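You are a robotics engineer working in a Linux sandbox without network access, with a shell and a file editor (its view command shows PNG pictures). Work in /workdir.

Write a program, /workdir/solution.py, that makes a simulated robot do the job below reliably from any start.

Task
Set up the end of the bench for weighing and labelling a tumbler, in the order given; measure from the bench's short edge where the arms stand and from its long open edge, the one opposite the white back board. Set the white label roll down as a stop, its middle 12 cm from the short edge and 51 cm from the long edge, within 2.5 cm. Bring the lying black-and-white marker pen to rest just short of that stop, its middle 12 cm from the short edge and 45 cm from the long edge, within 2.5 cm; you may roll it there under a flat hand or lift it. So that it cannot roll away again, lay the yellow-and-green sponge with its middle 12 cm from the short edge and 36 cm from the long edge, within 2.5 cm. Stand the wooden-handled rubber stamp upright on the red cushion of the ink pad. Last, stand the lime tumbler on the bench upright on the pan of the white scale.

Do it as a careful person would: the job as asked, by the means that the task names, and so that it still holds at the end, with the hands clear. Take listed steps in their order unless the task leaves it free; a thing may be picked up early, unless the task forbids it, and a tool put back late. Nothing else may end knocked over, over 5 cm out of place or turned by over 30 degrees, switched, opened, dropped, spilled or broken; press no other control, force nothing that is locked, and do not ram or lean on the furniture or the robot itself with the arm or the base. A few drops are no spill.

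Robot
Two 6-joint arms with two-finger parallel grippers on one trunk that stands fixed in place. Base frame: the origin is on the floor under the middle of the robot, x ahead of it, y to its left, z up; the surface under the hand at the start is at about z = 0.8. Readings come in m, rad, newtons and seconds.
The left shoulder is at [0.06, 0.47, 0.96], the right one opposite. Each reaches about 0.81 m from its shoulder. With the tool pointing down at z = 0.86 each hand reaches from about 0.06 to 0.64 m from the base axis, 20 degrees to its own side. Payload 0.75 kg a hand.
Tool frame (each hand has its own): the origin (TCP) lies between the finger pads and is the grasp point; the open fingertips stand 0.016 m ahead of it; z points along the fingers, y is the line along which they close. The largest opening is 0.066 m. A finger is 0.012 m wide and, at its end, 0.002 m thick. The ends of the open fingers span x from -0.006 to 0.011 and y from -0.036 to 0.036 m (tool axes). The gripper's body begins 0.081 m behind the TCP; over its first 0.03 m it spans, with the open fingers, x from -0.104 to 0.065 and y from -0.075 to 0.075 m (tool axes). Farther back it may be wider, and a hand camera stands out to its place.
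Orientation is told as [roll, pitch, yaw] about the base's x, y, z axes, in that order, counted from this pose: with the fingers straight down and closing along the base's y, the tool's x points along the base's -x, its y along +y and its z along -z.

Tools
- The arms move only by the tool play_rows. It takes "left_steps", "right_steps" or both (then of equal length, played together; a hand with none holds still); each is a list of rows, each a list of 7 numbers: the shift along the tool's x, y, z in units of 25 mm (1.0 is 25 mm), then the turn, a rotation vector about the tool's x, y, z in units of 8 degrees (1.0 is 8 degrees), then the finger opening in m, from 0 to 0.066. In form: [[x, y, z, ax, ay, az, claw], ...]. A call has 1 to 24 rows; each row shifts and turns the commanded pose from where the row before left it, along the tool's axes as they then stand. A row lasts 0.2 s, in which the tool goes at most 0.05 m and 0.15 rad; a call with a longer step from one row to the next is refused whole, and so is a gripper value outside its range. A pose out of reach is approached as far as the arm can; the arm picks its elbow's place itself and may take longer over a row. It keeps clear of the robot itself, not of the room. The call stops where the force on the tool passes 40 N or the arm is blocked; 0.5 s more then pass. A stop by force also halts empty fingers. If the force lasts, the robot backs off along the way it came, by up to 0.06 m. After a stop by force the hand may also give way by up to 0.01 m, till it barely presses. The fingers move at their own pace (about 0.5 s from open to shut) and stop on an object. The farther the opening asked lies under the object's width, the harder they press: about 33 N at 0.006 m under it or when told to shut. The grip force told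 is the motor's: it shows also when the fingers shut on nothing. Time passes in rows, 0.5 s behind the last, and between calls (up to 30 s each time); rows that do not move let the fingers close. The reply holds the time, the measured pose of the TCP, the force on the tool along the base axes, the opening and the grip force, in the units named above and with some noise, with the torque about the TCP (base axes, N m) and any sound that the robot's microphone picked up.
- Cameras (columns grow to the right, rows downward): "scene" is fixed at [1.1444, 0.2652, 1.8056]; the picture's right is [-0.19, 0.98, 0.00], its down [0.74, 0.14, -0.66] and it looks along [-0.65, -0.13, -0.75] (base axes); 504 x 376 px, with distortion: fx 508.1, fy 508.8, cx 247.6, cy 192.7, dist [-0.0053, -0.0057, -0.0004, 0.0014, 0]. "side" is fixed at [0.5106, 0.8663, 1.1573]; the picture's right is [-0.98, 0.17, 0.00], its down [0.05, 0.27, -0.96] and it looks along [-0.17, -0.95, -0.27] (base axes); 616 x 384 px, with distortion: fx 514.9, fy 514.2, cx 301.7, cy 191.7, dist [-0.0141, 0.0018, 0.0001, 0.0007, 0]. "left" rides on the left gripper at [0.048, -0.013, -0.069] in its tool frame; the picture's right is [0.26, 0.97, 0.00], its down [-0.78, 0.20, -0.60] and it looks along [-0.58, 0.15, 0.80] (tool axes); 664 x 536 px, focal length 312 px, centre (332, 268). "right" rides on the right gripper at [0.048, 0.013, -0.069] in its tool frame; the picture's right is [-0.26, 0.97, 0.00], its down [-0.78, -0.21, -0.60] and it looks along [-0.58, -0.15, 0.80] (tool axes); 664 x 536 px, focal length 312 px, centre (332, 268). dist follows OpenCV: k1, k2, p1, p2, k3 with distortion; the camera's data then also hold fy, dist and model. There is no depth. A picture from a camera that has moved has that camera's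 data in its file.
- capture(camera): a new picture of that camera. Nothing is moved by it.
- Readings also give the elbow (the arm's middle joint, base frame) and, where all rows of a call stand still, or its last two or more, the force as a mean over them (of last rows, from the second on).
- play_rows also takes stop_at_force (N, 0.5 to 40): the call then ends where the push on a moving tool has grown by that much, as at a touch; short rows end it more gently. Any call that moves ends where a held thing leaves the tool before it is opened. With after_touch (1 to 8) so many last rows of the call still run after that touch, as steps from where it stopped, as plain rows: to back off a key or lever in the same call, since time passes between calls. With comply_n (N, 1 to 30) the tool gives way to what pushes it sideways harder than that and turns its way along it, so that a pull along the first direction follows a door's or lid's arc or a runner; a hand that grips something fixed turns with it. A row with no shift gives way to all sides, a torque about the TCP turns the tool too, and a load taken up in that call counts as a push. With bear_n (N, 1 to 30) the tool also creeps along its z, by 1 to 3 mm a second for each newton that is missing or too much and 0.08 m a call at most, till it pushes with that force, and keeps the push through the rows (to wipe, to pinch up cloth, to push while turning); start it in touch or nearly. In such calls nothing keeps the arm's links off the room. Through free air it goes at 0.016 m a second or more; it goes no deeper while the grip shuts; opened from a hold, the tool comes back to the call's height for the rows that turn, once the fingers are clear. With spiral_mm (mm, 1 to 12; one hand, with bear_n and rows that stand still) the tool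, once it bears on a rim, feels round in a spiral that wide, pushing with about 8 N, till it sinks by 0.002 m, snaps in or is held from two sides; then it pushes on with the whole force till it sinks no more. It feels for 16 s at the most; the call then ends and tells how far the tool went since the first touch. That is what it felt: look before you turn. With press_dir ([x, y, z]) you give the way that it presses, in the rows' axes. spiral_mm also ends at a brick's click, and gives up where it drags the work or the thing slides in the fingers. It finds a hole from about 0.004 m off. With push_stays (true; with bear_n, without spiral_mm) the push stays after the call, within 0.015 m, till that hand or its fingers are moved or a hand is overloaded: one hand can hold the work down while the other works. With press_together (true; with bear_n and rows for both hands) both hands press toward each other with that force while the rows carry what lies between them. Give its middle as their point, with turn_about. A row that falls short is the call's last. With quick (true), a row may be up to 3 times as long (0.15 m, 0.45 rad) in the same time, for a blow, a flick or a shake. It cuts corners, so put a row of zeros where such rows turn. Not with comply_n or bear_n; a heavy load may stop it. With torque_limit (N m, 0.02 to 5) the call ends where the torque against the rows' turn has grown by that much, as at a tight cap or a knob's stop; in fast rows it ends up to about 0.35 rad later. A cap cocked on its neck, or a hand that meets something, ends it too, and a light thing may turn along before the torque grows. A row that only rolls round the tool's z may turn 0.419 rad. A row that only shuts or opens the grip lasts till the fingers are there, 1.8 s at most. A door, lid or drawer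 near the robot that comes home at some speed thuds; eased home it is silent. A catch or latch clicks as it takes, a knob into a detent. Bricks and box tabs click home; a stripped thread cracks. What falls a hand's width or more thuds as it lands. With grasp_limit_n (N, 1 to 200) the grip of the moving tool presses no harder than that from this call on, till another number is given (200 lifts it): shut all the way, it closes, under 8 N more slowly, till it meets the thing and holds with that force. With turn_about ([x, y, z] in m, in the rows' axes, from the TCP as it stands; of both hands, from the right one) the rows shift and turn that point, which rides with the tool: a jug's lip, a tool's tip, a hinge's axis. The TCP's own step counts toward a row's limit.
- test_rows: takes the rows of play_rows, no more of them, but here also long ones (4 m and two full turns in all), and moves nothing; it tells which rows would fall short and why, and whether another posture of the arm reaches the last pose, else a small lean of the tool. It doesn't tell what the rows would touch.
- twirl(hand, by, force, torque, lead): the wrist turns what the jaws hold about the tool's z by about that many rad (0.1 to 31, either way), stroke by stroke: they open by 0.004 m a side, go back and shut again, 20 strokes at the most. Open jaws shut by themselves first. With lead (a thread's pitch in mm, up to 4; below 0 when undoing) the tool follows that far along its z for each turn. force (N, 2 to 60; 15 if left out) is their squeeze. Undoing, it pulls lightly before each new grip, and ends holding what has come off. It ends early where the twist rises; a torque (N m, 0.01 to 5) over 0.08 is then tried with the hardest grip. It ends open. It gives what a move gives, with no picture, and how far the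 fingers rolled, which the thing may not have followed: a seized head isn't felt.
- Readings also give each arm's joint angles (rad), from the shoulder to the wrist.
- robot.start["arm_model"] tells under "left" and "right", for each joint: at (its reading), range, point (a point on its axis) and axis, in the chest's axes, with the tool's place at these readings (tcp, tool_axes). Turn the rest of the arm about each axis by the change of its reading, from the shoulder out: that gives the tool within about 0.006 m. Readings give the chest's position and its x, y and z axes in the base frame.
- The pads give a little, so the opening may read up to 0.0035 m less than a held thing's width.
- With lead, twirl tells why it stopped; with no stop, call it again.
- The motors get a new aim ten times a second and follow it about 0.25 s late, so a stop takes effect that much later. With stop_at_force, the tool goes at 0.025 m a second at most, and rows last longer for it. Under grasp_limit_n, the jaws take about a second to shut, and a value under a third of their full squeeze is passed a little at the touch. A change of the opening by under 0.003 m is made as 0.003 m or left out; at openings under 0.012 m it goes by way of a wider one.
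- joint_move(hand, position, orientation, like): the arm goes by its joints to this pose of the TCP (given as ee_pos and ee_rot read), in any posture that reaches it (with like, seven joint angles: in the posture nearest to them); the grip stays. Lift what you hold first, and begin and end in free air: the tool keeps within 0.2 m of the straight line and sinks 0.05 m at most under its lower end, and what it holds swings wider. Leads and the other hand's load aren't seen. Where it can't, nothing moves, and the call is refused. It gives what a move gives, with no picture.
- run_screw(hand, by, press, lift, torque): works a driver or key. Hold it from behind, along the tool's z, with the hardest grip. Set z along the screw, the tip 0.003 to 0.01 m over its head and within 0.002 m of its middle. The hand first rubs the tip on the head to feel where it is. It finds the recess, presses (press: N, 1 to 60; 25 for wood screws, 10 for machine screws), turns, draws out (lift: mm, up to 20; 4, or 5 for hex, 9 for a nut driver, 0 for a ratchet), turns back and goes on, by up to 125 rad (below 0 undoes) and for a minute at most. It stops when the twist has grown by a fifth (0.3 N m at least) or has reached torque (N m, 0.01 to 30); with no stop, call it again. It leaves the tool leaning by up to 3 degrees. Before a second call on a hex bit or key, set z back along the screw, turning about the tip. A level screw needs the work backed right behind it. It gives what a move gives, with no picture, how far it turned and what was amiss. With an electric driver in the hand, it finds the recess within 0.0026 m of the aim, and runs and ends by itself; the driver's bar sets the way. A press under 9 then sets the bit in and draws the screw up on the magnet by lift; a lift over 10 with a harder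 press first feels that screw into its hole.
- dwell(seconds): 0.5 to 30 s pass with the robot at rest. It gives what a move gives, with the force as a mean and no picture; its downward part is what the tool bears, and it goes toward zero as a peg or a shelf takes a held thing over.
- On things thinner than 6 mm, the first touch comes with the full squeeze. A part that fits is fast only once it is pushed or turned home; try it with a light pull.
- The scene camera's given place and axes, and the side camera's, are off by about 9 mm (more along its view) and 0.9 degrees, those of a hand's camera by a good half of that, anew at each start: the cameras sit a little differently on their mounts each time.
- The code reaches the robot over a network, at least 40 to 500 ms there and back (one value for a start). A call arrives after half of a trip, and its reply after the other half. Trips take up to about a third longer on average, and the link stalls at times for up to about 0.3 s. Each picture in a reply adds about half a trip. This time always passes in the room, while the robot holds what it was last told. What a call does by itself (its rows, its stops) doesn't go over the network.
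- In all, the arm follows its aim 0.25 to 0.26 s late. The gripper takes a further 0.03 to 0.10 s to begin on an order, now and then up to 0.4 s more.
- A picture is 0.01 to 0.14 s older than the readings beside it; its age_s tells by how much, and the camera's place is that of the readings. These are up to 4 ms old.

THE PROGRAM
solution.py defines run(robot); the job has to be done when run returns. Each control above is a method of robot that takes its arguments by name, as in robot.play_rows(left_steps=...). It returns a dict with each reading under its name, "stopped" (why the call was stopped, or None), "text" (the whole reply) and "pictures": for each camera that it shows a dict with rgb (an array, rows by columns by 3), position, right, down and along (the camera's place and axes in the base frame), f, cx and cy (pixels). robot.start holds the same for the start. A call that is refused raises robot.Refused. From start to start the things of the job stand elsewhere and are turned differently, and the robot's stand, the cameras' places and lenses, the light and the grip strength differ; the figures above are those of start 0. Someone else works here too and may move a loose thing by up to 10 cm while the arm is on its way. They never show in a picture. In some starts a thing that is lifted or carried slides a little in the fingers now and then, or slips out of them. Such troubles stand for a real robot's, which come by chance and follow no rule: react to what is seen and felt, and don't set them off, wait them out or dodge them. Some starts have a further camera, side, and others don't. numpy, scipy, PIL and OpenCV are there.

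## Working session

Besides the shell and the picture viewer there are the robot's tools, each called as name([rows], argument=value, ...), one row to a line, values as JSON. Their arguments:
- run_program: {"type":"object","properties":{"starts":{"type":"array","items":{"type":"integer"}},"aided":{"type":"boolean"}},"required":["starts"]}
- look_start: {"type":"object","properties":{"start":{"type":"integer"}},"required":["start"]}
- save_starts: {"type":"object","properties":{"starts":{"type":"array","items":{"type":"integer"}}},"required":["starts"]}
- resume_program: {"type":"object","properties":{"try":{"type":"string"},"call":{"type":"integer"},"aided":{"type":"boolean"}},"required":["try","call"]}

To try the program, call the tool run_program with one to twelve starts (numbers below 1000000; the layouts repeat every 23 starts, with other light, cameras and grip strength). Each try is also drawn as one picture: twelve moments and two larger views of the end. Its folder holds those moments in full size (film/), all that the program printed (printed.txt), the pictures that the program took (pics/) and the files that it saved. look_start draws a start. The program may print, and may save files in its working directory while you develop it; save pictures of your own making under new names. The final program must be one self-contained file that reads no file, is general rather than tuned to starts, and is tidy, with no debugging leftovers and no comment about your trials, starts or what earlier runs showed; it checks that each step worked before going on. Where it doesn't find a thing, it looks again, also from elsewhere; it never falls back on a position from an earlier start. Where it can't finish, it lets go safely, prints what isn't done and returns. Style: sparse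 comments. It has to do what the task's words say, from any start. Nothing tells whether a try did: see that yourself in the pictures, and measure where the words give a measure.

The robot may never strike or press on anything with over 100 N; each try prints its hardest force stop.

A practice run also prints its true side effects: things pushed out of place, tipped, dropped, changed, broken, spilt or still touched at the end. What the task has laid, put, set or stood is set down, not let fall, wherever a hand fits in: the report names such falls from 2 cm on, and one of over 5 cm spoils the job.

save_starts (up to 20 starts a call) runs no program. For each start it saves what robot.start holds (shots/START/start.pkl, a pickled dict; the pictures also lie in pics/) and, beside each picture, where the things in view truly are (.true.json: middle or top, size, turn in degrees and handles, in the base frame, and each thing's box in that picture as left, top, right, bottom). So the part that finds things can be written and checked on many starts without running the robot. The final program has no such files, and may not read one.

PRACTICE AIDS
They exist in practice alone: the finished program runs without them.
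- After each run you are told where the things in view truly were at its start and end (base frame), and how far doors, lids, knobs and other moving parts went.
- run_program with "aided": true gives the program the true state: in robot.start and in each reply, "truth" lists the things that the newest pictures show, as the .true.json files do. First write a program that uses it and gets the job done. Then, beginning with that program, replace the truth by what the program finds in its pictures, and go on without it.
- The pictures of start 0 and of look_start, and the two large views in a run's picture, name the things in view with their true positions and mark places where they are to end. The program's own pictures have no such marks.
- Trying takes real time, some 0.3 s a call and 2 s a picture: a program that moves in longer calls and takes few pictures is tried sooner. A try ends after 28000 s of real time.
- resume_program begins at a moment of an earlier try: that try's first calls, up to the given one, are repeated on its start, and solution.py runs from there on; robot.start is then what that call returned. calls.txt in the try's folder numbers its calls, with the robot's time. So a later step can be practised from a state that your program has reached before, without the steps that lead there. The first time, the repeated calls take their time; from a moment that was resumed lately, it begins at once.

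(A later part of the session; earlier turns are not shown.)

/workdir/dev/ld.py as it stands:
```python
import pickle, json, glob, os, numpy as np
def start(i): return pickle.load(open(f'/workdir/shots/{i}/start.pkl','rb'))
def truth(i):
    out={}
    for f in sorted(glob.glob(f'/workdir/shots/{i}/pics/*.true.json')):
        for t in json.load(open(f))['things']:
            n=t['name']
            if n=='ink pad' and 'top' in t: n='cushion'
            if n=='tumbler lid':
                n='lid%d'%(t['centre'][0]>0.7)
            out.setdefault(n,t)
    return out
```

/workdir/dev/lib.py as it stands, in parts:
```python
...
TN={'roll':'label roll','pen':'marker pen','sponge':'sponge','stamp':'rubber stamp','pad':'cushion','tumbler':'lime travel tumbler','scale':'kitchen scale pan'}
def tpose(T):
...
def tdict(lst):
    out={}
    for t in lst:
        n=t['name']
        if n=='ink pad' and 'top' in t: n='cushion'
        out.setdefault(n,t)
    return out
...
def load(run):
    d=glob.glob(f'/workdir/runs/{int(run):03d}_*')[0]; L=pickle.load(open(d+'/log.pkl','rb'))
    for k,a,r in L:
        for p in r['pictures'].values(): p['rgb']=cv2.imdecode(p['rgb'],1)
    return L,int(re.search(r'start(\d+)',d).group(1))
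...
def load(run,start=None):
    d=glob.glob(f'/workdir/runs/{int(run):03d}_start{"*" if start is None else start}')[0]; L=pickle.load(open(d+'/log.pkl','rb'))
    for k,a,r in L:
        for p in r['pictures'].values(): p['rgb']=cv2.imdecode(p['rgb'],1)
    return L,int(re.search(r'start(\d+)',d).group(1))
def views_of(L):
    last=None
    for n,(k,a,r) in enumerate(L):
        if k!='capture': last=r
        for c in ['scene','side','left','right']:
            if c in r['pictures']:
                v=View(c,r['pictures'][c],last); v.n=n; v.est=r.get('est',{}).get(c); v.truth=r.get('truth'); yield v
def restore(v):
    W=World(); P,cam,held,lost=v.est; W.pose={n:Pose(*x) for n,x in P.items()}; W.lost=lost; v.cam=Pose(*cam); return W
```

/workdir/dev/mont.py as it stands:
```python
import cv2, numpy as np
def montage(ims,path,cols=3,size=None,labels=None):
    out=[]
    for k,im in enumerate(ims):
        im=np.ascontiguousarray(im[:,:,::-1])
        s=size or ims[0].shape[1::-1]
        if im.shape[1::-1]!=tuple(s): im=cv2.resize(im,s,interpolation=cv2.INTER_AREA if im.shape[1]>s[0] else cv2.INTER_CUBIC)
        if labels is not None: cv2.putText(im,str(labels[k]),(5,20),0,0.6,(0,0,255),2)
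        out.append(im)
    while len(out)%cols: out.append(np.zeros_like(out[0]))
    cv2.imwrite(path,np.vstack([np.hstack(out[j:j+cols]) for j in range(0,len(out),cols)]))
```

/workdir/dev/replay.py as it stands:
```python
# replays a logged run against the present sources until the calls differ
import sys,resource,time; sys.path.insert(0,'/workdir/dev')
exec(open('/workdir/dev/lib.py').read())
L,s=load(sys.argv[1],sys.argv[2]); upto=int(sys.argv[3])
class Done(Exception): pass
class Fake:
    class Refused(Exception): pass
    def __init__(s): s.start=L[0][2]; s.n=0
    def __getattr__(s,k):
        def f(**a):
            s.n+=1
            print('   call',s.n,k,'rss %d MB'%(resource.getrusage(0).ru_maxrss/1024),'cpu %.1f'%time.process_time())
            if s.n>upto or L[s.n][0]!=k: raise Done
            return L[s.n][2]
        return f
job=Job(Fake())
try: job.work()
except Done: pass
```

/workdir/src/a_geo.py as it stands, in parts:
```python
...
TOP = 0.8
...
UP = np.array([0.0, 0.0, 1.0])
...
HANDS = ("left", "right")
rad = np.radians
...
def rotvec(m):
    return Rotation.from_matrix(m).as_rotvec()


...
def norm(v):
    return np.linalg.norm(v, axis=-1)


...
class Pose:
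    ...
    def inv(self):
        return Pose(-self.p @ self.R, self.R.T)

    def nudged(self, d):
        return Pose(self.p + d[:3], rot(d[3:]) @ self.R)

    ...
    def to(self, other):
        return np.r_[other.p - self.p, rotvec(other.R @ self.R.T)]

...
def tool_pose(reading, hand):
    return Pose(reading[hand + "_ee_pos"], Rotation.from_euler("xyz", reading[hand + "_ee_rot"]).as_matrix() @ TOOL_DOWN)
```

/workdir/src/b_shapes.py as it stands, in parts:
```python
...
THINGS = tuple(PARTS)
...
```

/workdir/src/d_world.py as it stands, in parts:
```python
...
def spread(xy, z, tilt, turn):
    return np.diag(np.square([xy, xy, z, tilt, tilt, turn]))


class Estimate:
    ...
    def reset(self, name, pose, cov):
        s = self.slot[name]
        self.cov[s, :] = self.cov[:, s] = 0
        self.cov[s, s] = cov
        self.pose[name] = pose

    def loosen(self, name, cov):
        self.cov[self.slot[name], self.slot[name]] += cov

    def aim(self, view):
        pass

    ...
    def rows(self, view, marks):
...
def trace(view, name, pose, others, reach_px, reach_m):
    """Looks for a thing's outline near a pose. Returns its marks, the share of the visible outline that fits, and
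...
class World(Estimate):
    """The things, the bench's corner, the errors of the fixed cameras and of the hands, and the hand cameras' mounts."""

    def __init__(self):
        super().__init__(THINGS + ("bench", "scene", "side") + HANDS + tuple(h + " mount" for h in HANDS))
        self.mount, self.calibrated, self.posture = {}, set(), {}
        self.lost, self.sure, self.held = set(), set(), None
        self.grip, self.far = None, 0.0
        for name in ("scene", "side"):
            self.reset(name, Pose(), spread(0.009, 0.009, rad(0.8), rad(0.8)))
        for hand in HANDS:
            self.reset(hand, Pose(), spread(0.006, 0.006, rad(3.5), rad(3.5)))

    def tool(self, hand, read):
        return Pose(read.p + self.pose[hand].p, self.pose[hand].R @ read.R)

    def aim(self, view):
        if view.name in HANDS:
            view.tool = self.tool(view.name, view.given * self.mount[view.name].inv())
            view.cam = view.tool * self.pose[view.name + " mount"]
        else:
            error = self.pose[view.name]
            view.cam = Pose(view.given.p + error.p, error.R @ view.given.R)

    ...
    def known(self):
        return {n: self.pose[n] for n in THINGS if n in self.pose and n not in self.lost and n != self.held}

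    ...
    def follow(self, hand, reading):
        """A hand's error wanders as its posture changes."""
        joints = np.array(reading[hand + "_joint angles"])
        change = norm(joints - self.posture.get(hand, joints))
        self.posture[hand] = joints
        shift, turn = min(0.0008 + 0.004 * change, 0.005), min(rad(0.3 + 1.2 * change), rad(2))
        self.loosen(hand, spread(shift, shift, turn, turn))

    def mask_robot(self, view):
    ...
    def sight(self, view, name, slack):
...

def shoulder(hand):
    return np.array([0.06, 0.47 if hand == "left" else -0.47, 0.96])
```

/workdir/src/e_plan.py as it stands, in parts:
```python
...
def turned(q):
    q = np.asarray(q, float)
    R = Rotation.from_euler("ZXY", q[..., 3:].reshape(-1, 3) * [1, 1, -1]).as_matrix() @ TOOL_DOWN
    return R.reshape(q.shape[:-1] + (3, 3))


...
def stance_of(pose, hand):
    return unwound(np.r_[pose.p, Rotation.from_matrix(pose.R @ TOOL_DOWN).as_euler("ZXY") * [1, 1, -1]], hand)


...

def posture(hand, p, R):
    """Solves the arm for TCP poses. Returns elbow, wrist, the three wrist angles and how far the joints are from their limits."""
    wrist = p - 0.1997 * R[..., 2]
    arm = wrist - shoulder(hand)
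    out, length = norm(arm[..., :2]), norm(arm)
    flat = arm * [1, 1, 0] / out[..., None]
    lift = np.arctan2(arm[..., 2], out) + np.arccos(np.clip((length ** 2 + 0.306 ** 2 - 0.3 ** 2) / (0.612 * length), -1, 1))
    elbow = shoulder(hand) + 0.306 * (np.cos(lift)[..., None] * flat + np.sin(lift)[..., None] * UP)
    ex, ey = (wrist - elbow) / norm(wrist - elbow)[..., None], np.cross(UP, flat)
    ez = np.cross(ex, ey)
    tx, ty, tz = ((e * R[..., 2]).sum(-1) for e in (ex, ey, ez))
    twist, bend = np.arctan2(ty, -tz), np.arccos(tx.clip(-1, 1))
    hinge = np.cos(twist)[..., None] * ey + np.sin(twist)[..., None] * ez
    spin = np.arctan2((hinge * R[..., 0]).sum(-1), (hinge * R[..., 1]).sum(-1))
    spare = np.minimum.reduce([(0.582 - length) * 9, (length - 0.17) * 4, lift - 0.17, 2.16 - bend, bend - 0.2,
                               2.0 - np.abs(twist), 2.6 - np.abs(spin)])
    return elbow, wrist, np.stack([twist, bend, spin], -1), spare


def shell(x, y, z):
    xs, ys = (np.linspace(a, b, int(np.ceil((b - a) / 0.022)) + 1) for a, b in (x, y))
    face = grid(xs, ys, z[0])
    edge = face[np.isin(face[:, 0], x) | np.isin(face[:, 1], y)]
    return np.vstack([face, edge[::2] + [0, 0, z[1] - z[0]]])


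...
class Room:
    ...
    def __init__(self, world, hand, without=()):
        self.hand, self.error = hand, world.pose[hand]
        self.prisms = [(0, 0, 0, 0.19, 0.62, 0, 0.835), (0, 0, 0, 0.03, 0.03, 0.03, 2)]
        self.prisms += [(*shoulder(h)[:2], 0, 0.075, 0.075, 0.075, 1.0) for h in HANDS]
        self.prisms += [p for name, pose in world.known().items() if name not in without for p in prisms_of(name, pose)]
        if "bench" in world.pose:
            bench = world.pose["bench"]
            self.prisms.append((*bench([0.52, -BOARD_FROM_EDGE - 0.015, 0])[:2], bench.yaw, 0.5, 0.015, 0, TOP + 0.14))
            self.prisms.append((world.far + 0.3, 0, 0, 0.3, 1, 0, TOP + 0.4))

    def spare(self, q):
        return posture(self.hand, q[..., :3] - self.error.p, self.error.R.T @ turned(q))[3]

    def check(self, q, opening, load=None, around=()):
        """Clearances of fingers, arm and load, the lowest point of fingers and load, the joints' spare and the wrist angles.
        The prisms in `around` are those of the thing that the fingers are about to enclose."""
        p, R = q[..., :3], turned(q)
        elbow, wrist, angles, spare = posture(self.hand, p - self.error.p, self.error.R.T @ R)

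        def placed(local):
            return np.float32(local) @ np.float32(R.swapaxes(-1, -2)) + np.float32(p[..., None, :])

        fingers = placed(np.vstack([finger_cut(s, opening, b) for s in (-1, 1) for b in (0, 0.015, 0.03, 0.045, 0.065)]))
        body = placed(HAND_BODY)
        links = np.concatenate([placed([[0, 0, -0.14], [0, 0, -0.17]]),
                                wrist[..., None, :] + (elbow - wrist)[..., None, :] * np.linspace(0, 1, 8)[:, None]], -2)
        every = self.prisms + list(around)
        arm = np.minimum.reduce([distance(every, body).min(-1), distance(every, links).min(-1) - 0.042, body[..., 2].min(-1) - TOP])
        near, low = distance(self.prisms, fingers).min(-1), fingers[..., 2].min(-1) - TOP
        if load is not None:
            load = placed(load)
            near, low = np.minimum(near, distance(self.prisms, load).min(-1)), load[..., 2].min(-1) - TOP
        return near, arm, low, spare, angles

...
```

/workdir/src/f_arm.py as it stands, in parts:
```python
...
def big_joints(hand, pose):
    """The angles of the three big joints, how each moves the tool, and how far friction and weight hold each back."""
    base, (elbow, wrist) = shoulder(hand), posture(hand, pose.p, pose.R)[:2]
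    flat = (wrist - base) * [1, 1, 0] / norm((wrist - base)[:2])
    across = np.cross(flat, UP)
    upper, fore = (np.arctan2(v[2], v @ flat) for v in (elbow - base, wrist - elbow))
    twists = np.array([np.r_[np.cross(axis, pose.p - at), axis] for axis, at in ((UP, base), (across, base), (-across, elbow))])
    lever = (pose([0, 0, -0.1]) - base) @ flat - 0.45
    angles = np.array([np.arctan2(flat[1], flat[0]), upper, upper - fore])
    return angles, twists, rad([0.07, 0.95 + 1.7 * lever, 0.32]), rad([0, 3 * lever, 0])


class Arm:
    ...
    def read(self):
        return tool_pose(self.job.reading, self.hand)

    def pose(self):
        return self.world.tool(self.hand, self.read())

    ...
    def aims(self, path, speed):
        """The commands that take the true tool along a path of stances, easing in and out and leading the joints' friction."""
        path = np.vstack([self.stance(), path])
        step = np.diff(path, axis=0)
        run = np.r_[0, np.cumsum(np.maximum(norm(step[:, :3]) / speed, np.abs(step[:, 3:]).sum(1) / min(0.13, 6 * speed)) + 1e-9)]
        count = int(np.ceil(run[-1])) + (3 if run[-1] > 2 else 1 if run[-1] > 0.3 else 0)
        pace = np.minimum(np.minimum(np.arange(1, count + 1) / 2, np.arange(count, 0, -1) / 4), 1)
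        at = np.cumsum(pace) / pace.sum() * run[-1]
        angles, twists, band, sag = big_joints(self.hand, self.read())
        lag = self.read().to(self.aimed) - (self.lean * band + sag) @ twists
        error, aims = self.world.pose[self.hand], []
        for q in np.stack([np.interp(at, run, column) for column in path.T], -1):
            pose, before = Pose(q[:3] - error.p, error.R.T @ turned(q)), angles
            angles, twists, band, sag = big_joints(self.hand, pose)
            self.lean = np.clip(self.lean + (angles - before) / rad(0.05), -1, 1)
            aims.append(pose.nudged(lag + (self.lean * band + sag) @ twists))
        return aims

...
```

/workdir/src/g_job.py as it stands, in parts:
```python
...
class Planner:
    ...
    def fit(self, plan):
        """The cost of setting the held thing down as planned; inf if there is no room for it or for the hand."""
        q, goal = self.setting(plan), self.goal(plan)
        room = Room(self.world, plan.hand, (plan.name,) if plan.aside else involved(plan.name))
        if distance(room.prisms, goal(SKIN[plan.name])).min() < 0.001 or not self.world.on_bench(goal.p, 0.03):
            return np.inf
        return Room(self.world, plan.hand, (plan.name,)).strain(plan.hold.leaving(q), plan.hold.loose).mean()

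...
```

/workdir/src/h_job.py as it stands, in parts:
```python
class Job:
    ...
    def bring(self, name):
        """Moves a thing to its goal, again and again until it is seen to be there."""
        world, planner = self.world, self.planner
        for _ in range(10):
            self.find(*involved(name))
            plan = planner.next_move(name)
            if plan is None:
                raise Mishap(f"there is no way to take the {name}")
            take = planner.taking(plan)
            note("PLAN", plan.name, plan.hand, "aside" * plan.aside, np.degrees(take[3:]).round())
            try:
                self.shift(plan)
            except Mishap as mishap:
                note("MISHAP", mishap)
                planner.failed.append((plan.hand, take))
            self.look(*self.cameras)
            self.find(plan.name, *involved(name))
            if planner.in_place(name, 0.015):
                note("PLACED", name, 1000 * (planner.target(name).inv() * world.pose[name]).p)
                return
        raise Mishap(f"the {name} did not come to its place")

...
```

```bash
cd /workdir && export OMP_NUM_THREADS=1 OPENBLAS_NUM_THREADS=1 && cat > dev/t30.py <<'EOF'
# true hand error per hand picture, fitted against the true poses
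exec(open('/workdir/dev/lib.py').read())
run=int(sys.argv[1]); rows=[]
for st in sys.argv[2:]:
    L,i=load(run,st); T={}; mounts={}; last=-1
    TT=[]
    for k,a,r in L:
        T=dict(T); T.update(tdict(r.get('truth') or [])); TT.append(T)
    for v in views_of(L):
        if v.name not in HANDS: continue
        mounts.setdefault(v.name,tool_pose(v.reading,v.name).inv()*v.given)
        if v.est is None or v.est[2]: continue
        W=restore(v); W.mount=mounts; est=W.pose[v.name]
        tp=tpose(TT[v.n])
        for n in tp:
            if n in('stamp','tumbler'):
                c=TT[v.n][TN[n]]['centre'][2]; tp[n].p[2]=c-{'stamp':0.039,'tumbler':0.1}[n]
                if abs(tp[n].p[2]-TOP)<0.004: tp[n].p[2]=TOP
        W.cov[:]=0
        for n in tp: W.reset(n,tp[n],spread(0.0007,0.0003,0.002,0.01))
        W.lost=set(); W.pose.pop('bench',None)
        W.reset(v.name,est,spread(0.02,0.02,rad(5),rad(5)))
        W.aim(v); W.mask_robot(v)
        seen={n:s for n in tp for s in [W.sight(v,n,0.09)] if s}
        seen={n:s for n,s in seen.items() if norm(s.pose.p-tp[n].p)<0.07}
        if not seen: continue
        W.fit(v,lambda k:([m for s in seen.values() for m in s.marks],(200,60,8)[k]),3)
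        W.fit(v,lambda k:([m for n in tp for m in trace(v,n,W.pose[n],W.known(),2,0.0012)[0]],(3,2)[k]),2)
        e=W.pose[v.name]; sd=np.sqrt(np.diag(W.cov)[W.slot[v.name]])
        q=stance_of(tool_pose(v.reading,v.name),v.name)
        print(st,'%3d'%v.n,v.name[0],'q',np.r_[q[:3]*100,np.degrees(q[3:])].round().astype(int),'true',(1000*e.p).round().astype(int),np.degrees(rotvec(e.R)).round(1),'sd %.1f %.1f'%(1000*sd[:3].max(),np.degrees(sd[3:].max())),'est',(1000*est.p).round().astype(int),np.degrees(rotvec(est.R)).round(1),''.join(n[:2] for n in seen))
        rows.append((int(st),v.n,v.name,np.array(v.reading[v.name+'_joint angles']),tool_pose(v.reading,v.name).p,tool_pose(v.reading,v.name).R,np.r_[e.p,rotvec(e.R)],W.cov[W.slot[v.name],W.slot[v.name]],np.r_[est.p,rotvec(est.R)]))
    pickle.dump(([r for r in rows if r[0]==int(st)],L[0][2]['arm_model']),open(f'/workdir/dev/herr_{st}.pkl','wb'))
EOF
python dev/t30.py 21 25 21 | cut -c1-160
```

```text
25   0 l q [ 29   0 102   0   1   0] true [ -5 -17   1] [-0.4 -5.   0.8] sd 1.8 0.3 est [-8 -6  4] [-1.1 -4.8 -0.1] pespsc
25   0 r q [ 28 -31 113   0   0   0] true [ 4 -2  5] [-1.2  2.7  1.7] sd 1.8 0.3 est [-3 -1  8] [-0.5  2.4  1.1] ropestpa
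25   2 r q [ 32 -30 108  -1   0   2] true [ 4 -4  5] [-0.7  2.9  1.4] sd 1.5 0.3 est [-3 -2  6] [-0.3  2.2  1.2] ropestpa
25   4 r q [ 31 -42 114  73  -2   1] true [0 0 3] [-0.5  2.4  1.9] sd 1.0 0.1 est [-6  4  4] [-0.6  2.1  1.4] ropespstpatusc
25   6 l q [ 29   9 106  15   2   7] true [ -6 -18   7] [-0.  -5.2  0.4] sd 3.1 0.6 est [-7 -6  5] [-0.7 -5.7 -0.4] sptu
25   8 l q [ 28  10 109  -4   0  -6] true [ -3 -13   8] [ 0.1 -4.4  0.9] sd 3.1 0.5 est [-5 -4  6] [ 0.2 -5.   0.2] spsc
25  10 l q [ 34  43 114 -75  -6  -1] true [0 4 5] [ 4.4 -3.9  0.9] sd 1.8 0.1 est [ 1 12  3] [ 4.1 -4.1  0.6] rospsttusc
25  14 r q [ 32 -35  92  74  -2 -30] true [ 0 -4  2] [-1.5  2.3  1.6] sd 4.2 3.7 est [-5 -1  3] [-1.1  2.1  1.3] ro
25  18 r q [ 31 -38  87  73  -2 -28] true [ 1 -4  2] [-1.5  2.5  1.2] sd 2.2 3.6 est [-5  0  2] [-1.3  2.2  1.1] ro
25  37 r q [ 36 -21  90  74  -2 -29] true [ 1 -5  3] [-1.  2.  1.] sd 0.8 0.3 est [-5  0  5] [-0.5  1.3  0.8] rost
25  41 r q [ 30 -11  90  -2  -8   1] true [ 4 -7  0] [-2.2  1.8  1.7] sd 0.9 0.1 est [1 1 2] [-2.2  1.9  1.2] pepatusc
25  43 r q [ 30 -11  85  -2  -6   2] true [ 5 -8 -2] [-2.1  1.2  1.7] sd 1.1 0.2 est [2 1 0] [-2.1  1.5  1.1] pepatusc
25  59 r q [ 35 -18  88  -1  -7   1] true [ 2 -6 -1] [-1.9  1.9  1.7] sd 0.7 0.2 est [-2  1  0] [-1.7  1.6  0.9] ropestpatu
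25  64 l q [42  3 91 -2  9 35] true [ -9 -22   8] [-1.1 -4.2 -3.2] sd 1.1 0.3 est [-1 13  6] [ 0.6 -4.3  0.9] spsc
25  68 l q [42  3 90 -2 11 34] true [ -9 -22   8] [-1.1 -4.2 -3.1] sd 1.0 0.3 est [-1 14  7] [-0.  -4.2  0.9] spsc
25  72 l q [42  3 90 -2 12 33] true [ -8 -21   8] [-1.2 -4.1 -3.1] sd 1.0 0.3 est [-1 12  7] [-0.4 -4.2  0.7] spsc
25  76 l q [42  4 90 -2 12 34] true [ -8 -22   8] [-1.  -4.2 -3.2] sd 1.0 0.3 est [-1 12  7] [-0.5 -4.2  0.7] spsc
25  80 l q [42  4 90 -2 13 34] true [ -9 -21   8] [-1.2 -4.2 -3.2] sd 1.0 0.3 est [-1 13  7] [-0.6 -4.2  0.9] spsc
25  84 l q [42  4 90 -2 13 34] true [ -8 -21   8] [-1.3 -4.1 -3.2] sd 1.0 0.3 est [-1 13  8] [-0.6 -4.2  1. ] spsc
25  88 l q [42  4 90 -2 13 34] true [ -8 -22   8] [-1.  -4.2 -3.2] sd 1.0 0.3 est [-1 13  8] [-0.7 -4.3  1. ] spsc
25  92 l q [42  4 90 -2 12 34] true [ -8 -21   8] [-1.1 -4.1 -3.1] sd 1.0 0.3 est [-1 13  8] [-0.6 -4.3  1.1] spsc
25  96 l q [42  4 90 -2 13 34] true [ -9 -22   8] [-1.  -4.2 -3.2] sd 1.0 0.3 est [-1 14  8] [-0.6 -4.2  1.1] spsc
25 100 l q [42  3 90 -2 12 34] true [ -9 -22   8] [-1.1 -4.2 -3.2] sd 1.0 0.3 est [-1 14  8] [-0.7 -4.2  1.2] spsc
21   0 l q [ 35   5 102   0   1   0] true [-1 -2  4] [ 1.   0.8 -4.6] sd 2.2 0.4 est [-2  2  4] [ 0.5  0.8 -4.8] pespsc
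21   0 r q [ 28 -22 113   0   0   0] true [1 7 1] [-0.3 -1.2 -2.6] sd 1.4 0.2 est [-2  1  4] [ 0.  -1.5 -2.1] ropestpatu
21   2 r q [ 33 -27 109   2   0  -2] true [1 5 1] [-0.6 -1.3 -2.4] sd 1.2 0.2 est [-1 -1  3] [-0.2 -1.6 -1.9] ropestpa
21   4 r q [ 30 -42 114  77   2   1] true [0 0 5] [-0.7 -1.1 -2.3] sd 1.2 0.2 est [ 1 -5  5] [-0.5 -1.3 -2. ] ropespstpatusc
21   6 l q [ 34  14 108  19  -1   0] true [-7 15 -5] [-2.6 -0.9 -4.7] sd 7.2 1.4 est [-1  2  5] [ 0.5  0.6 -4.5] pesp
21   8 l q [ 27  12 108   0   0   0] true [-7  0 16] [ 0.9  1.3 -4.7] sd 3.9 0.5 est [-3  2  6] [ 0.6  0.6 -4.7] pespsc
21  10 l q [ 34  42 114 -70   0   2] true [-4  2  7] [ 0.2  0.7 -4.8] sd 2.0 0.1 est [-3  6  5] [-0.1  0.7 -4.8] ropespsttusc
21  14 r q [ 30 -30  91  92   1 -38] true [-2  2 -3] [ 0.5 -2.7 -0.6] sd 1.4 0.5 est [-1 -2 -2] [ 0.8 -2.6 -0.4] rost
21  18 r q [ 31 -34  87  90   3 -39] true [-2  2 -3] [ 0.6 -2.5 -0.5] sd 3.0 4.1 est [-1 -2 -2] [ 0.8 -2.7 -0.4] ro
21  36 r q [ 35 -14  90  92   2 -40] true [-1  2 -3] [ 0.6 -2.6 -1. ] sd 1.0 0.3 est [-1 -1 -1] [ 0.8 -2.7 -0.6] rost
21  41 r q [43  1 90  0  7 31] true [-2  3  2] [ 1.6 -0.7 -0.9] sd 0.9 0.3 est [-2  3  2] [ 1.7 -0.9 -0.7] pesc
21  45 r q [47  1 84  1  6 33] true [-2  3  1] [ 1.7 -0.8 -0.7] sd 0.8 0.3 est [-2  4  1] [ 1.6 -1.  -0.6] pesc
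21  61 r q [ 29 -15  88  -6   6  34] true [-4  3  1] [ 1.6 -0.2 -0.5] sd 0.7 0.2 est [-5  2  1] [ 1.6 -0.4 -0.5] ropespstpatu
```

```bash
cd /workdir && export OMP_NUM_THREADS=1 OPENBLAS_NUM_THREADS=1 && (python dev/t30.py 21 17 19 20 22 > dev/o1.txt &  python dev/t30.py 21 27 28 33 39 > dev/o2.txt; wait); grep -h "^17\|^27" dev/o1.txt dev/o2.txt | cut -c1-150; python - <<'EOF'
import pickle
print(pickle.load(open('/workdir/dev/herr_25.pkl','rb'))[1]['left'])
EOF
```

```text
17   0 l q [ 35   2 102   0   1  -1] true [ -3 -15  -2] [ 3.3 -2.4  1.4] sd 1.9 0.4 est [-1 -7  0] [ 1.5 -2.   0.8] pespsc
17   0 r q [ 31 -35 113   0   0   0] true [0 1 5] [-1.1 -1.8 -0. ] sd 1.8 0.3 est [ 1 -1  5] [-1.2 -2.1  0.2] ropestpa
17   2 r q [ 32 -29 108   0   0  -2] true [1 4 1] [-1.1 -2.1  0.3] sd 1.0 0.1 est [1 1 3] [-1.  -2.2  0.4] ropestpatu
17   4 r q [ 30 -42 115  74   2   1] true [-1  1  5] [-1.9 -1.5 -0. ] sd 1.1 0.1 est [-1 -4  5] [-1.6 -1.7  0.1] ropespstpatu
17   6 l q [ 34  15 108  -1  -1  -2] true [-10 -14   3] [ 2.8 -2.7  1.9] sd 3.5 0.6 est [-4 -4  4] [ 1.7 -2.1  1.2] pesp
17   8 l q [ 28  11 109  -6  -1  -2] true [-10 -14  15] [ 3.1 -1.5  0.6] sd 3.7 0.6 est [-1 -4  5] [ 1.4 -1.8  0.5] spsc
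17  10 l q [ 33  43 114 -76  -3   2] true [-2  5  8] [ 2.  -0.7  0.6] sd 1.7 0.1 est [0 7 5] [ 1.7 -0.7  0.5] rospstpatusc
17  14 r q [ 35 -35  92 120   1 -28] true [0 6 2] [-0.4 -1.3  1.6] sd 1.0 0.5 est [0 2 2] [ 0.1 -1.9  2. ] rost
17  16 r q [ 37 -38  87 118   2 -29] true [ 1  8 -1] [-2.8 -1.8  1.3] sd 0.8 0.5 est [0 0 0] [-0.4 -1.8  1.9] rost
17  35 r q [ 33 -21  90 117   2 -30] true [-1  7 -1] [ 0.3 -1.9  1.8] sd 1.0 0.5 est [0 2 0] [ 0.8 -1.3  1.7] rope
17  40 r q [ 39 -10  91  -2  -9  -1] true [ 0  4 -1] [-0.3 -2.1  1. ] sd 0.7 0.1 est [1 2 1] [-0.2 -2.1  1. ] ropepatusc
17  43 r q [ 40 -11  85  -1  -8  -2] true [ 1  3 -3] [-0.  -2.4  1.4] sd 1.0 0.2 est [1 1 0] [-0.2 -2.   1.3] pepatusc
17  60 r q [ 35 -18  88  -1  -9  -3] true [ 0  4 -2] [-0.2 -2.2  1.6] sd 0.6 0.1 est [ 2 -1 -1] [-0.2 -2.2  1.7] ropestpatusc
17  65 l q [47  5 91  0 11 38] true [-2 -8  5] [ 0.7 -1.1 -0.4] sd 1.2 0.6 est [ 0 -7  5] [ 0.4 -1.3 -0. ] sp
17  68 l q [51  8 86  0 12 37] true [-2 -6  3] [ 0.6 -1.6 -0.9] sd 0.8 0.7 est [ 1 -7  3] [ 0.7 -1.5 -0.5] sp
17  91 l q [ 35 -10  87 -35  -1  38] true [-3 -3  1] [ 0.  -1.4 -1.6] sd 0.7 0.2 est [ -2 -10   1] [ 0.3 -1.4 -0.5] ropesptu
17  93 l q [ 36 -10  90 -35  -1  38] true [-4 -3  2] [ 0.1 -1.4 -1. ] sd 0.7 0.2 est [-2 -9  2] [ 0.2 -1.5 -0.5] ropesppatu
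17 100 r q [ 42 -28  93 -46  -3  46] true [-1  9  5] [ 0.2 -1.2  1.9] sd 1.2 0.3 est [2 2 5] [ 0.  -1.3  2.4] stpa
17 103 r q [ 46 -31  89 -47  -1  47] true [0 9 4] [ 0.4 -1.   2.4] sd 1.1 0.4 est [3 2 4] [ 0.1 -1.1  2.6] stpa
17 122 r q [ 69 -39  92 -23   0  45] true [2 6 9] [0.1 0.6 1.2] sd 1.4 0.8 est [6 1 8] [-0.4 -0.5  2.2] stpa
17 126 r q [ 45 -18 103  -3  -1  50] true [-5 10  5] [-0.4 -1.6  1.9] sd 1.1 0.2 est [-3  5  5] [-0.4 -2.   2. ] stpatusc
17 129 r q [ 50 -19  99  -2   0  48] true [-4 10  4] [-0.5 -1.6  2. ] sd 0.9 0.2 est [-2  6  4] [-0.5 -1.9  2. ] stpatusc
17 152 r q [ 61 -18 102  19   1  48] true [-4  6  0] [-0.8 -2.7  1.2] sd 1.9 1.0 est [0 6 5] [-0.9 -1.9  1.5] tu
17 158 l q [ 34  43 115 -74  -2   1] true [ 0  3 -2] [ 1.4 -0.7  0.6] sd 2.3 0.2 est [-1  0  0] [ 1.6 -1.   0.9] rospstpatusc
17 159 r q [ 30 -42 115  74   3   1] true [ 3 -1  6] [-1.7 -0.9  0.2] sd 1.5 0.2 est [ 1 -7  5] [-1.6 -1.6  0.1] ropespstpatusc
27   0 l q [ 29   0 102   0   1   0] true [ -3 -16   0] [-0.7 -1.8  6.8] sd 1.7 0.3 est [-4 -4  2] [-1.7 -1.6  6. ] pespsc
27   0 r q [ 41 -37 110   0   0  -1] true [4 0 4] [-6.8 -1.9  4.2] sd 1.4 0.2 est [ 0 -1  4] [-6.3 -2.6  4. ] rostpatu
27   2 r q [ 32 -23 108  -4   5  -3] true [ 7  1 -3] [-5.2 -4.9  4.5] sd 1.2 0.2 est [ 4  4 -1] [-5.  -5.1  4.5] ropepatu
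27   4 r q [ 30 -42 115  71   7   4] true [ 1 -3  5] [-6.9 -1.1  2.9] sd 1.1 0.1 est [-1 -2  2] [-6.7 -1.5  3. ] ropespstpatusc
27   6 l q [ 36  17 108  24   2  -1] true [ -4 -12   8] [-0.1 -2.   6.4] sd 4.2 0.9 est [-4 -1  7] [-0.9 -2.2  6.1] spsc
27   8 l q [ 28  17 108 -11   1  -3] true [-13 -13   3] [-0.9 -3.3  7.3] sd 3.1 0.5 est [-7 -3  5] [-1.  -2.5  6.5] pesp
27  10 l q [ 34  43 114 -82  -3   0] true [0 1 5] [ 0.3 -2.6  6.1] sd 1.5 0.1 est [0 9 4] [ 0.1 -2.7  6.1] ropesppatusc
27  14 r q [ 38 -36  92 102   0 -23] true [9 6 8] [-5.5 -2.3  8.1] sd 0.7 0.2 est [8 7 7] [-5.3 -2.9  8.2] rostpa
27  17 r q [ 38 -40  86  97   2 -24] true [10  5  6] [-5.3 -1.   9.1] sd 0.7 0.4 est [7 7 6] [-5.3 -2.7  8.6] rost
27  21 r q [ 36 -34  93   7   6  -1] true [ 2 -2 -2] [-6.1 -2.8  8. ] sd 0.7 0.2 est [ 2  0 -2] [-6.  -3.   8.2] rostpasc
27  24 r q [ 37 -34  88   7   6  -2] true [ 1 -1 -2] [-5.4 -2.6  9. ] sd 0.6 0.2 est [ 1  1 -2] [-5.4 -2.8  9.1] rostpasc
27  39 r q [ 35 -26  91   6   5  -2] true [ 5  1 -2] [-5.5 -3.4  8.3] sd 0.7 0.2 est [ 3  1 -3] [-5.6 -3.9  9.2] ropatusc
27  43 r q [37 -6 90 -9 -3 20] true [ 4 11  6] [-4.2 -5.3  7.1] sd 0.7 0.1 est [ 3 15  6] [-4.2 -5.4  7.1] pesttusc
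27  46 r q [39 -8 84 -7 -4 18] true [ 3 11  5] [-4.  -4.8  8.2] sd 0.7 0.2 est [ 3 16  5] [-4.1 -4.9  7.8] petusc
27  63 r q [ 31 -20  87 -14  -5  20] true [ 8 11  5] [-3.6 -4.2  9.4] sd 0.7 0.2 est [ 6 15  5] [-3.6 -4.3  9.4] pepatu
27  68 l q [41 11 91 -7 13 36] true [ -6 -11   3] [-5.3 -0.8  3.3] sd 1.3 0.7 est [-4 -5  3] [-4.7 -0.9  3.9] sp
27  71 l q [45 14 86 -3 17 37] true [ -6 -11   1] [-4.9 -1.6  3. ] sd 1.2 0.8 est [-4 -4  1] [-4.7 -1.5  3.6] sp
27  92 l q [ 36 -10  87 -39   5  35] true [-6 -8  6] [-5.1  1.1  3.5] sd 0.7 0.2 est [-7 -6  6] [-5.1  1.1  4.1] ropesppatu
27  94 l q [ 36 -10  90 -40   4  37] true [ -8 -11   6] [-5.1  1.   4.1] sd 0.6 0.2 est [-6 -5  7] [-5.1  1.2  3.8] ropesppatusc
27 101 r q [ 48 -37  95 -69  -2  19] true [ 7 -1 12] [-3.1 -1.5  5.8] sd 1.9 0.6 est [ 6  5 13] [-4.8 -2.3  6.9] stpa
27 103 r q [ 50 -38  89 -68  -1  19] true [6 1 9] [-3.1 -2.   8.7] sd 1.1 0.5 est [8 6 9] [-4.9 -1.9  7.7] stpa
27 119 r q [ 60 -37  95   4   5  25] true [5 8 2] [-7.5  0.1  8.5] sd 1.5 0.6 est [3 9 4] [-7.  -1.7  7.6] stpa
27 123 r q [ 38 -17 105   7   6  40] true [ 1 13 11] [-5.9 -5.9  6.1] sd 1.1 0.2 est [ 2 15 10] [-5.7 -6.2  6.2] stpatusc
27 125 r q [ 42 -17 100   8   7  35] true [ 0 14  7] [-6.2 -5.4  6.9] sd 0.9 0.2 est [ 1 16  7] [-6.  -5.6  6.9] stpatusc
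27 148 r q [ 60 -20 105  27   8  41] true [-6 10 -6] [-7.5 -5.1  4.6] sd 1.7 0.7 est [ 0 14 -2] [-7.8 -4.3  5.1] tusc
27 154 l q [ 34  43 115 -79   2  -3] true [-2  0 -4] [-0.9 -3.2  6.1] sd 2.8 0.2 est [-2  6  2] [-0.6 -3.1  6.2] rospstpatusc
27 155 r q [ 30 -43 115  70   7   7] true [ 3 -6  1] [-6.7 -0.7  3.3] sd 1.9 0.2 est [ 2 -5  2] [-6.7 -1.   3.4] ropespstpasc
{'at': [1.11631, 0.6709, 0.0, 0.69691, 0.00105, 1.78931, 1.11404], 'range': [[-3.05433, 3.05433], [-1.81514, 1.22173], [0.0, 0.0], [0.03491, 3.10669], [-3.05433, 3.05433], [-1.8326, 2.19911], [-3.05433, 3.05433]], 'point': [[0.06, 0.47, -0.0481], [0.06, 0.47, 0.0], [0.06, 0.47, 0.0], [0.1624, 0.2605, 0.1979], [0.2484, 0.0845, 0.2382], [0.2914, -0.0035, 0.2584], [0.2906, -0.0021, 0.1536]], 'axis': [[0.0, 0.0, -1.0], [0.8985, 0.4391, 0.0], [0.0, 0.0, 0.0], [0.8985, 0.4391, 0.0], [-0.4301, 0.88, -0.2015], [0.8985, 0.4389, -0.001], [0.0077, -0.0137, 0.9999]], 'slides': [False, False, False, False, False, False, False], 'tcp': [0.2899, -0.0008, 0.0587], 'tool_axes': [[-1.0, 0.0015, 0.007], [0.0016, 0.9999, 0.0137], [-0.0069, 0.0137, -0.9999]]}
```

```bash
cd /workdir && export OMP_NUM_THREADS=1 OPENBLAS_NUM_THREADS=1 && cat > dev/t31.py <<'EOF'
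exec(open('/workdir/dev/lib.py').read())
from scipy.optimize import minimize
from scipy.linalg import cho_factor, cho_solve
def twists(hand,pose):
    base=shoulder(hand); elbow,wrist,ang,_=posture(hand,pose.p,pose.R)
    flat=(wrist-base)*[1,1,0]/norm((wrist-base)[:2]); across=np.cross(flat,UP)
    fore=(wrist-elbow)/norm(wrist-elbow); z=pose.R[:,2]; hinge=np.cross(fore,z); hinge/=norm(hinge)
    return np.array([np.r_[np.cross(a,pose.p-at),a] for a,at in((UP,base),(across,base),(across,elbow),(fore,wrist),(hinge,wrist),(z,wrist))]).T
D=[]
for f in glob.glob('/workdir/dev/herr_*.pkl'):
    rows,_=pickle.load(open(f,'rb'))
    for h in HANDS:
        R=[r for r in rows if r[2]==h and np.sqrt(np.diag(r[7]))[3:].max()<rad(1.0)]
        keep=[]
        for r in R:
            if not keep or norm(r[3]-keep[-1][3])>0.05: keep.append(r)
        R=keep
        D.append((f,h,np.array([r[3] for r in R]),np.array([twists(h,Pose(r[4],r[5])) for r in R]),np.array([r[5] for r in R]),np.array([r[6] for r in R]),np.array([r[7] for r in R]),[r[1] for r in R]))
from scipy.linalg import block_diag
def kern(p,d):
    _,h,q,J,R,e,C,_=d; n=len(q); p=np.exp(p)
    dist=norm(q[:,None]-q[None]); Jf=J.reshape(-1,6)
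    K=(Jf*rad(p[:6])**2)@Jf.T
    K+=((Jf*rad(p[6:12])**2)@Jf.T)*np.kron(np.exp(-dist/p[12]),np.ones((6,6)))
    K+=np.kron(np.exp(-dist/p[12]),np.diag(np.r_[[(p[13]/1000)**2]*3,[rad(p[14])**2]*3]))
    return K,block_diag(*C)
def nll(p):
    t=0
    for d in D:
        K,C=kern(p,d); c=cho_factor(K+C); y=d[5].ravel(); t+=0.5*y@cho_solve(c,y)+np.log(np.diag(c[0])).sum()
    return t
if __name__=='__main__':
    p0=np.log([.5,.5,.5,2,2,2,.3,.3,.3,1,1,1,2,2,1.])
    r=minimize(nll,p0,method='L-BFGS-B',bounds=[(-4,3)]*15); print(r.fun,np.exp(r.x).round(2))
    pickle.dump(r.x,open('/workdir/dev/gp.pkl','wb'))
    a,b=[],[]
    for d in D:
        K,C=kern(r.x,d); e=d[5]
        for k in range(1,len(e)):
            o,n=slice(6*k-6,6*k),slice(6*k,6*k+6)
            if norm(d[2][k]-d[2][k-1])<0.7: continue
            pred=K[n,o]@np.linalg.solve(K[o,o]+C[o,o],e[k-1])
            al=slice(0,6*k); pred2=K[n,al]@np.linalg.solve((K+C)[al,al],e[:k].ravel())
            a.append(np.r_[e[k]-e[k-1],e[k]-pred,e[k]-pred2]*np.tile([1000]*3+[57.3]*3,3))
    a=np.array(a); print(len(a)); print(np.sqrt((a**2).mean(0)).round(1).reshape(3,6)); print(np.abs(a).max(0).round(1).reshape(3,6))
EOF
python dev/t31.py
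```

```text
-6526.272888487514 [0.95 0.14 0.02 2.49 1.27 2.61 0.17 0.02 0.02 0.02 0.02 0.33 3.17 3.25
 0.48]
119
[[5.8 7.  4.7 1.6 2.1 1.4]
 [3.6 3.9 3.1 0.9 0.7 0.6]
 [3.  2.8 3.2 0.5 0.5 0.5]]
[[36.  25.9 17.1  5.5 14.3  5.1]
 [13.1 15.6  9.1  7.2  3.2  2.8]
 [12.9 10.1 10.8  3.2  1.9  2.5]]
```

```bash
cd /workdir && python - <<'EOF'
import re
def sub(f,a,b):
    s=open(f).read(); assert s.count(a)==1,(f,a,s.count(a)); open(f,'w').write(s.replace(a,b))
d='src/d_world.py'
sub(d,'''    """The things, the bench's corner, the errors of the fixed cameras and of the hands, and the hand cameras' mounts."""

    def __init__(self):
        super().__init__(THINGS + ("bench", "scene", "side") + HANDS + tuple(h + " mount" for h in HANDS))
        self.mount, self.calibrated, self.posture = {}, set(), {}
''','''    """The things, the bench's corner, the errors of the fixed cameras and of the hands, the offsets in the arms' joints
    that cause most of the latter, and the hand cameras' mounts."""

    def __init__(self):
        super().__init__(THINGS + ("bench", "scene", "side") + tuple(h + part for h in HANDS for part in ("", " joints", " mount")))
        self.mount, self.calibrated, self.posture, self.twists = {}, set(), {}, dict.fromkeys(HANDS, 0)
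''')
sub(d,'''            self.reset(hand, Pose(), spread(0.006, 0.006, rad(3.5), rad(3.5)))

    def tool(self, hand, read):
        return Pose(read.p + self.pose[hand].p, self.pose[hand].R @ read.R)
''','''            self.reset(hand, Pose(), spread(0.004, 0.004, rad(0.8), rad(0.8)))
            self.reset(hand + " joints", Pose(), np.diag(rad([1, 0.4, 0.4, 3, 2, 3]) ** 2))

    def error(self, hand, read):
        """The error to expect of a hand that reads this pose."""
        return self.pose[hand].nudged(Pose().to(self.pose[hand + " joints"]) @ (joint_twists(hand, read) - self.twists[hand]))

    def tool(self, hand, read):
        error = self.error(hand, read)
        return Pose(read.p + error.p, error.R @ read.R)
''')
sub(d,'''        """A hand's error wanders as its posture changes."""
        joints = np.array(reading[hand + "_joint angles"])
        change = norm(joints - self.posture.get(hand, joints))
        self.posture[hand] = joints
        shift, turn = min(0.0008 + 0.004 * change, 0.005), min(rad(0.3 + 1.2 * change), rad(2))
        self.loosen(hand, spread(shift, shift, turn, turn))
''','''        """Carries a hand's error over to its present posture."""
        read, joints = tool_pose(reading, hand), np.array(reading[hand + "_joint angles"])
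        twists, step = joint_twists(hand, read), np.eye(len(self.cov))
        step[self.slot[hand], self.slot[hand + " joints"]] = (twists - self.twists[hand]).T
        self.pose[hand], self.cov = self.error(hand, read), step @ self.cov @ step.T
        change = norm(joints - self.posture.get(hand, joints))
        self.posture[hand], self.twists[hand] = joints, twists
        shift, turn = min(0.0008 + 0.004 * change, 0.005), min(rad(0.3 + 0.7 * change), rad(1.2))
        self.loosen(hand, spread(shift, shift, turn, turn))
''')
sub(d,'''def shoulder(hand):
    return np.array([0.06, 0.47 if hand == "left" else -0.47, 0.96])


''','')
e='src/e_plan.py'
s=open(e).read()
i,j=s.index('def posture('),s.index('def shell(')
posture=s[i:j]
open(e,'w').write(s[:i]+s[j:])
open('src/a_geo.py','a').write('''def shoulder(hand):
    return np.array([0.06, 0.47 if hand == "left" else -0.47, 0.96])


'''+posture+'''def joint_twists(hand, pose):
    """How each of the six joints shifts and turns the tool."""
    base, (elbow, wrist) = shoulder(hand), posture(hand, pose.p, pose.R)[:2]
    across, fore, fingers = np.cross(wrist - base, UP), wrist - elbow, pose.R[:, 2]
    axes = np.array([UP, across, -across, fore, np.cross(fore, fingers), fingers])
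    axes /= norm(axes)[:, None]
    return np.c_[np.cross(axes, pose.p - [base, base, elbow, wrist, wrist, wrist]), axes]


''')
sub(e,'''        self.hand, self.error = hand, world.pose[hand]
''','''        self.hand = hand
''')
sub(e,'posture(self.hand, q[..., :3] - self.error.p, self.error.R.T @ turned(q))[3]','posture(self.hand, q[..., :3], turned(q))[3]')
sub(e,'posture(self.hand, p - self.error.p, self.error.R.T @ R)','posture(self.hand, p, R)')
f='src/f_arm.py'
sub(f,'''    across = np.cross(flat, UP)
''','')
sub(f,'''    twists = np.array([np.r_[np.cross(axis, pose.p - at), axis] for axis, at in ((UP, base), (across, base), (-across, elbow))])
''','')
sub(f,'return angles, twists, rad([0.07','return angles, joint_twists(hand, pose)[:3], rad([0.07')
sub(f,'''        error, aims = self.world.pose[self.hand], []
        for q in np.stack([np.interp(at, run, column) for column in path.T], -1):
''','''        pose, aims = self.read(), []
        for q in np.stack([np.interp(at, run, column) for column in path.T], -1):
            error = self.world.error(self.hand, pose)
''')
sub('src/h_job.py','''                planner.failed.append((plan.hand, take))
''','''                planner.failed.append((plan.hand, take))
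                world.loosen(plan.hand, spread(0.008, 0.004, rad(1.5), rad(1.5)))
''')
EOF
cat dev/build.py; tail -5 src/a_geo.py | cat -A | tail -4; cat dev/t12.py; cat dev/t13.py | head -40
```

```text
import glob,sys,re
s=''.join(open(f).read().rstrip('\n')+'\n\n\n' for f in sorted(glob.glob('/workdir/src/*.py'))).rstrip('\n')+'\n'
if 'final' in sys.argv: s=re.sub(r'(?m)^ *note\(.*\n','',s)
else: s+=open('/workdir/dev/debug.py').read()
compile(s,'solution.py','exec')
open('/workdir/solution.py','w').write(s); print(s.count('\n'),'lines')
    axes /= norm(axes)[:, None]$
    return np.c_[np.cross(axes, pose.p - [base, base, elbow, wrist, wrist, wrist]), axes]$
$
$
exec(open('/workdir/dev/lib.py').read())
import time
quiet=len(sys.argv)>3
if quiet: note=lambda *a:None
def simulate(W):
    J=Planner(W); out=[]; ok=True
    for name in ORDER:
      for _ in range(4):
        t=time.time(); c0=J.choose(name)[0]; p=J.next_move(name)
        if p is None: out.append(name+' NONE'); W.pose[name]=J.target(name); ok=False; break
        n=p.name
        q=J.taking(p); s=J.setting(p); path,c=J.carry_route(p,raised(q,lift(W.pose[n])))
        room=Room(W,p.hand,(n,)); near,arm,low,spare,_=room.check(path,HOLDS[n].width,p.grip(SKIN[n]))
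        out.append('%s %s c%.1f y%d>%d r%d p%d %s gap%d,%d h%d'%(n[:2],p.hand[0],c0,*np.degrees([q[3],s[3],q[4],q[5]]),'ASIDE'+str((1000*p.place.p[:2]).round()) if p.aside else 'o' if p.place.p.any() else '',1000*near.min(),1000*arm.min(),1000*low.max()))
        W.pose[n]=J.goal(p)
        if not p.aside: break
      else: ok=False
    return ok,out
def world_of(i):
    W=World(); T=tpose(truth(i))
    for n in T: W.pose[n]=T[n]
    W.pose['bench']=Pose(bench_true(i)); W.far=max(p.p[0] for p in T.values())+0.07
    return W
if __name__=='__main__':
  for i in range(int(sys.argv[1]),int(sys.argv[2])):
    print(i,' | '.join(simulate(world_of(i))[1]))
exec(open('/workdir/dev/lib.py').read())
for i in range(23):
    T=tpose(truth(i)); print(i,{n:(np.round(T[n].p[:2],2).tolist(),round(np.degrees(wrap(T[n].yaw)))) for n in ('scale','tumbler','pad')}, 'maxx',round(max(p.p[0] for p in T.values()),2))
```

```bash
cd /workdir && export OMP_NUM_THREADS=1 OPENBLAS_NUM_THREADS=1 && python dev/build.py && python dev/replay.py 21 25 66 | grep -v "call\|move" | tail -12;  python dev/replay.py 21 21 66 | grep -v "call\|move" | tail -12
```

```text
1777 lines
  look right ro1.4 pe0.9 st1.3 pa1.4
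  look right ro1.4 pe1.0 sp1.4 st1.3 pa1.4 tu1.4 sc1.0
  look left sp1.3 tu1.1
  look left sp1.3 sc1.3
  look left ro1.3 sp1.4 st1.2 tu1.4 sc1.3
  look scene ro1.4 pe1.1 sp1.4 st1.1 pa1.4 tu1.4
  look side ro1.0 pe1.1 sp1.4 st1.1 pa1.4 tu1.4 sc1.3
   option roll right [75.0, 0.0, -30.0] 75.0 [0.0, 0.0, 0.0] 0.7678 0.1689
PLAN roll right  [75.0, 0.0, -30.0]
  look right ro1.4
  look right ro1.3
  gripped 0.0563 32.7 [0.3676, 2.219, -23.4709, 1.0472, 2.3247, 14.3821]
  look left pe1.2 sp1.4 sc1.3
  look right ro1.4 st1.1 pa1.4 pe1.3
  look right ro1.4 pe1.2 st1.1 pa1.4
  look right ro1.3 pe1.2 sp1.3 st1.0 pa1.2 tu1.4 sc1.1
  look left pe1.1 sp1.2
  look left pe1.1 sp1.3 sc1.3
  look left ro1.2 pe1.0 sp1.4 st1.3 tu1.4 sc1.3
  look scene ro1.4 pe1.3 sp1.4 st1.4 pa1.4 tu1.4 sc1.3
  look side ro1.0 pe1.0 sp1.4 st1.2 pa1.4 tu1.4 sc1.4
   option roll right [90.0, 0.0, -38.0] 90.0 [0.0, 0.0, 0.0] 1.1029 0.2194
PLAN roll right  [90.0, 0.0, -38.0]
  look right ro1.4 st1.0
```

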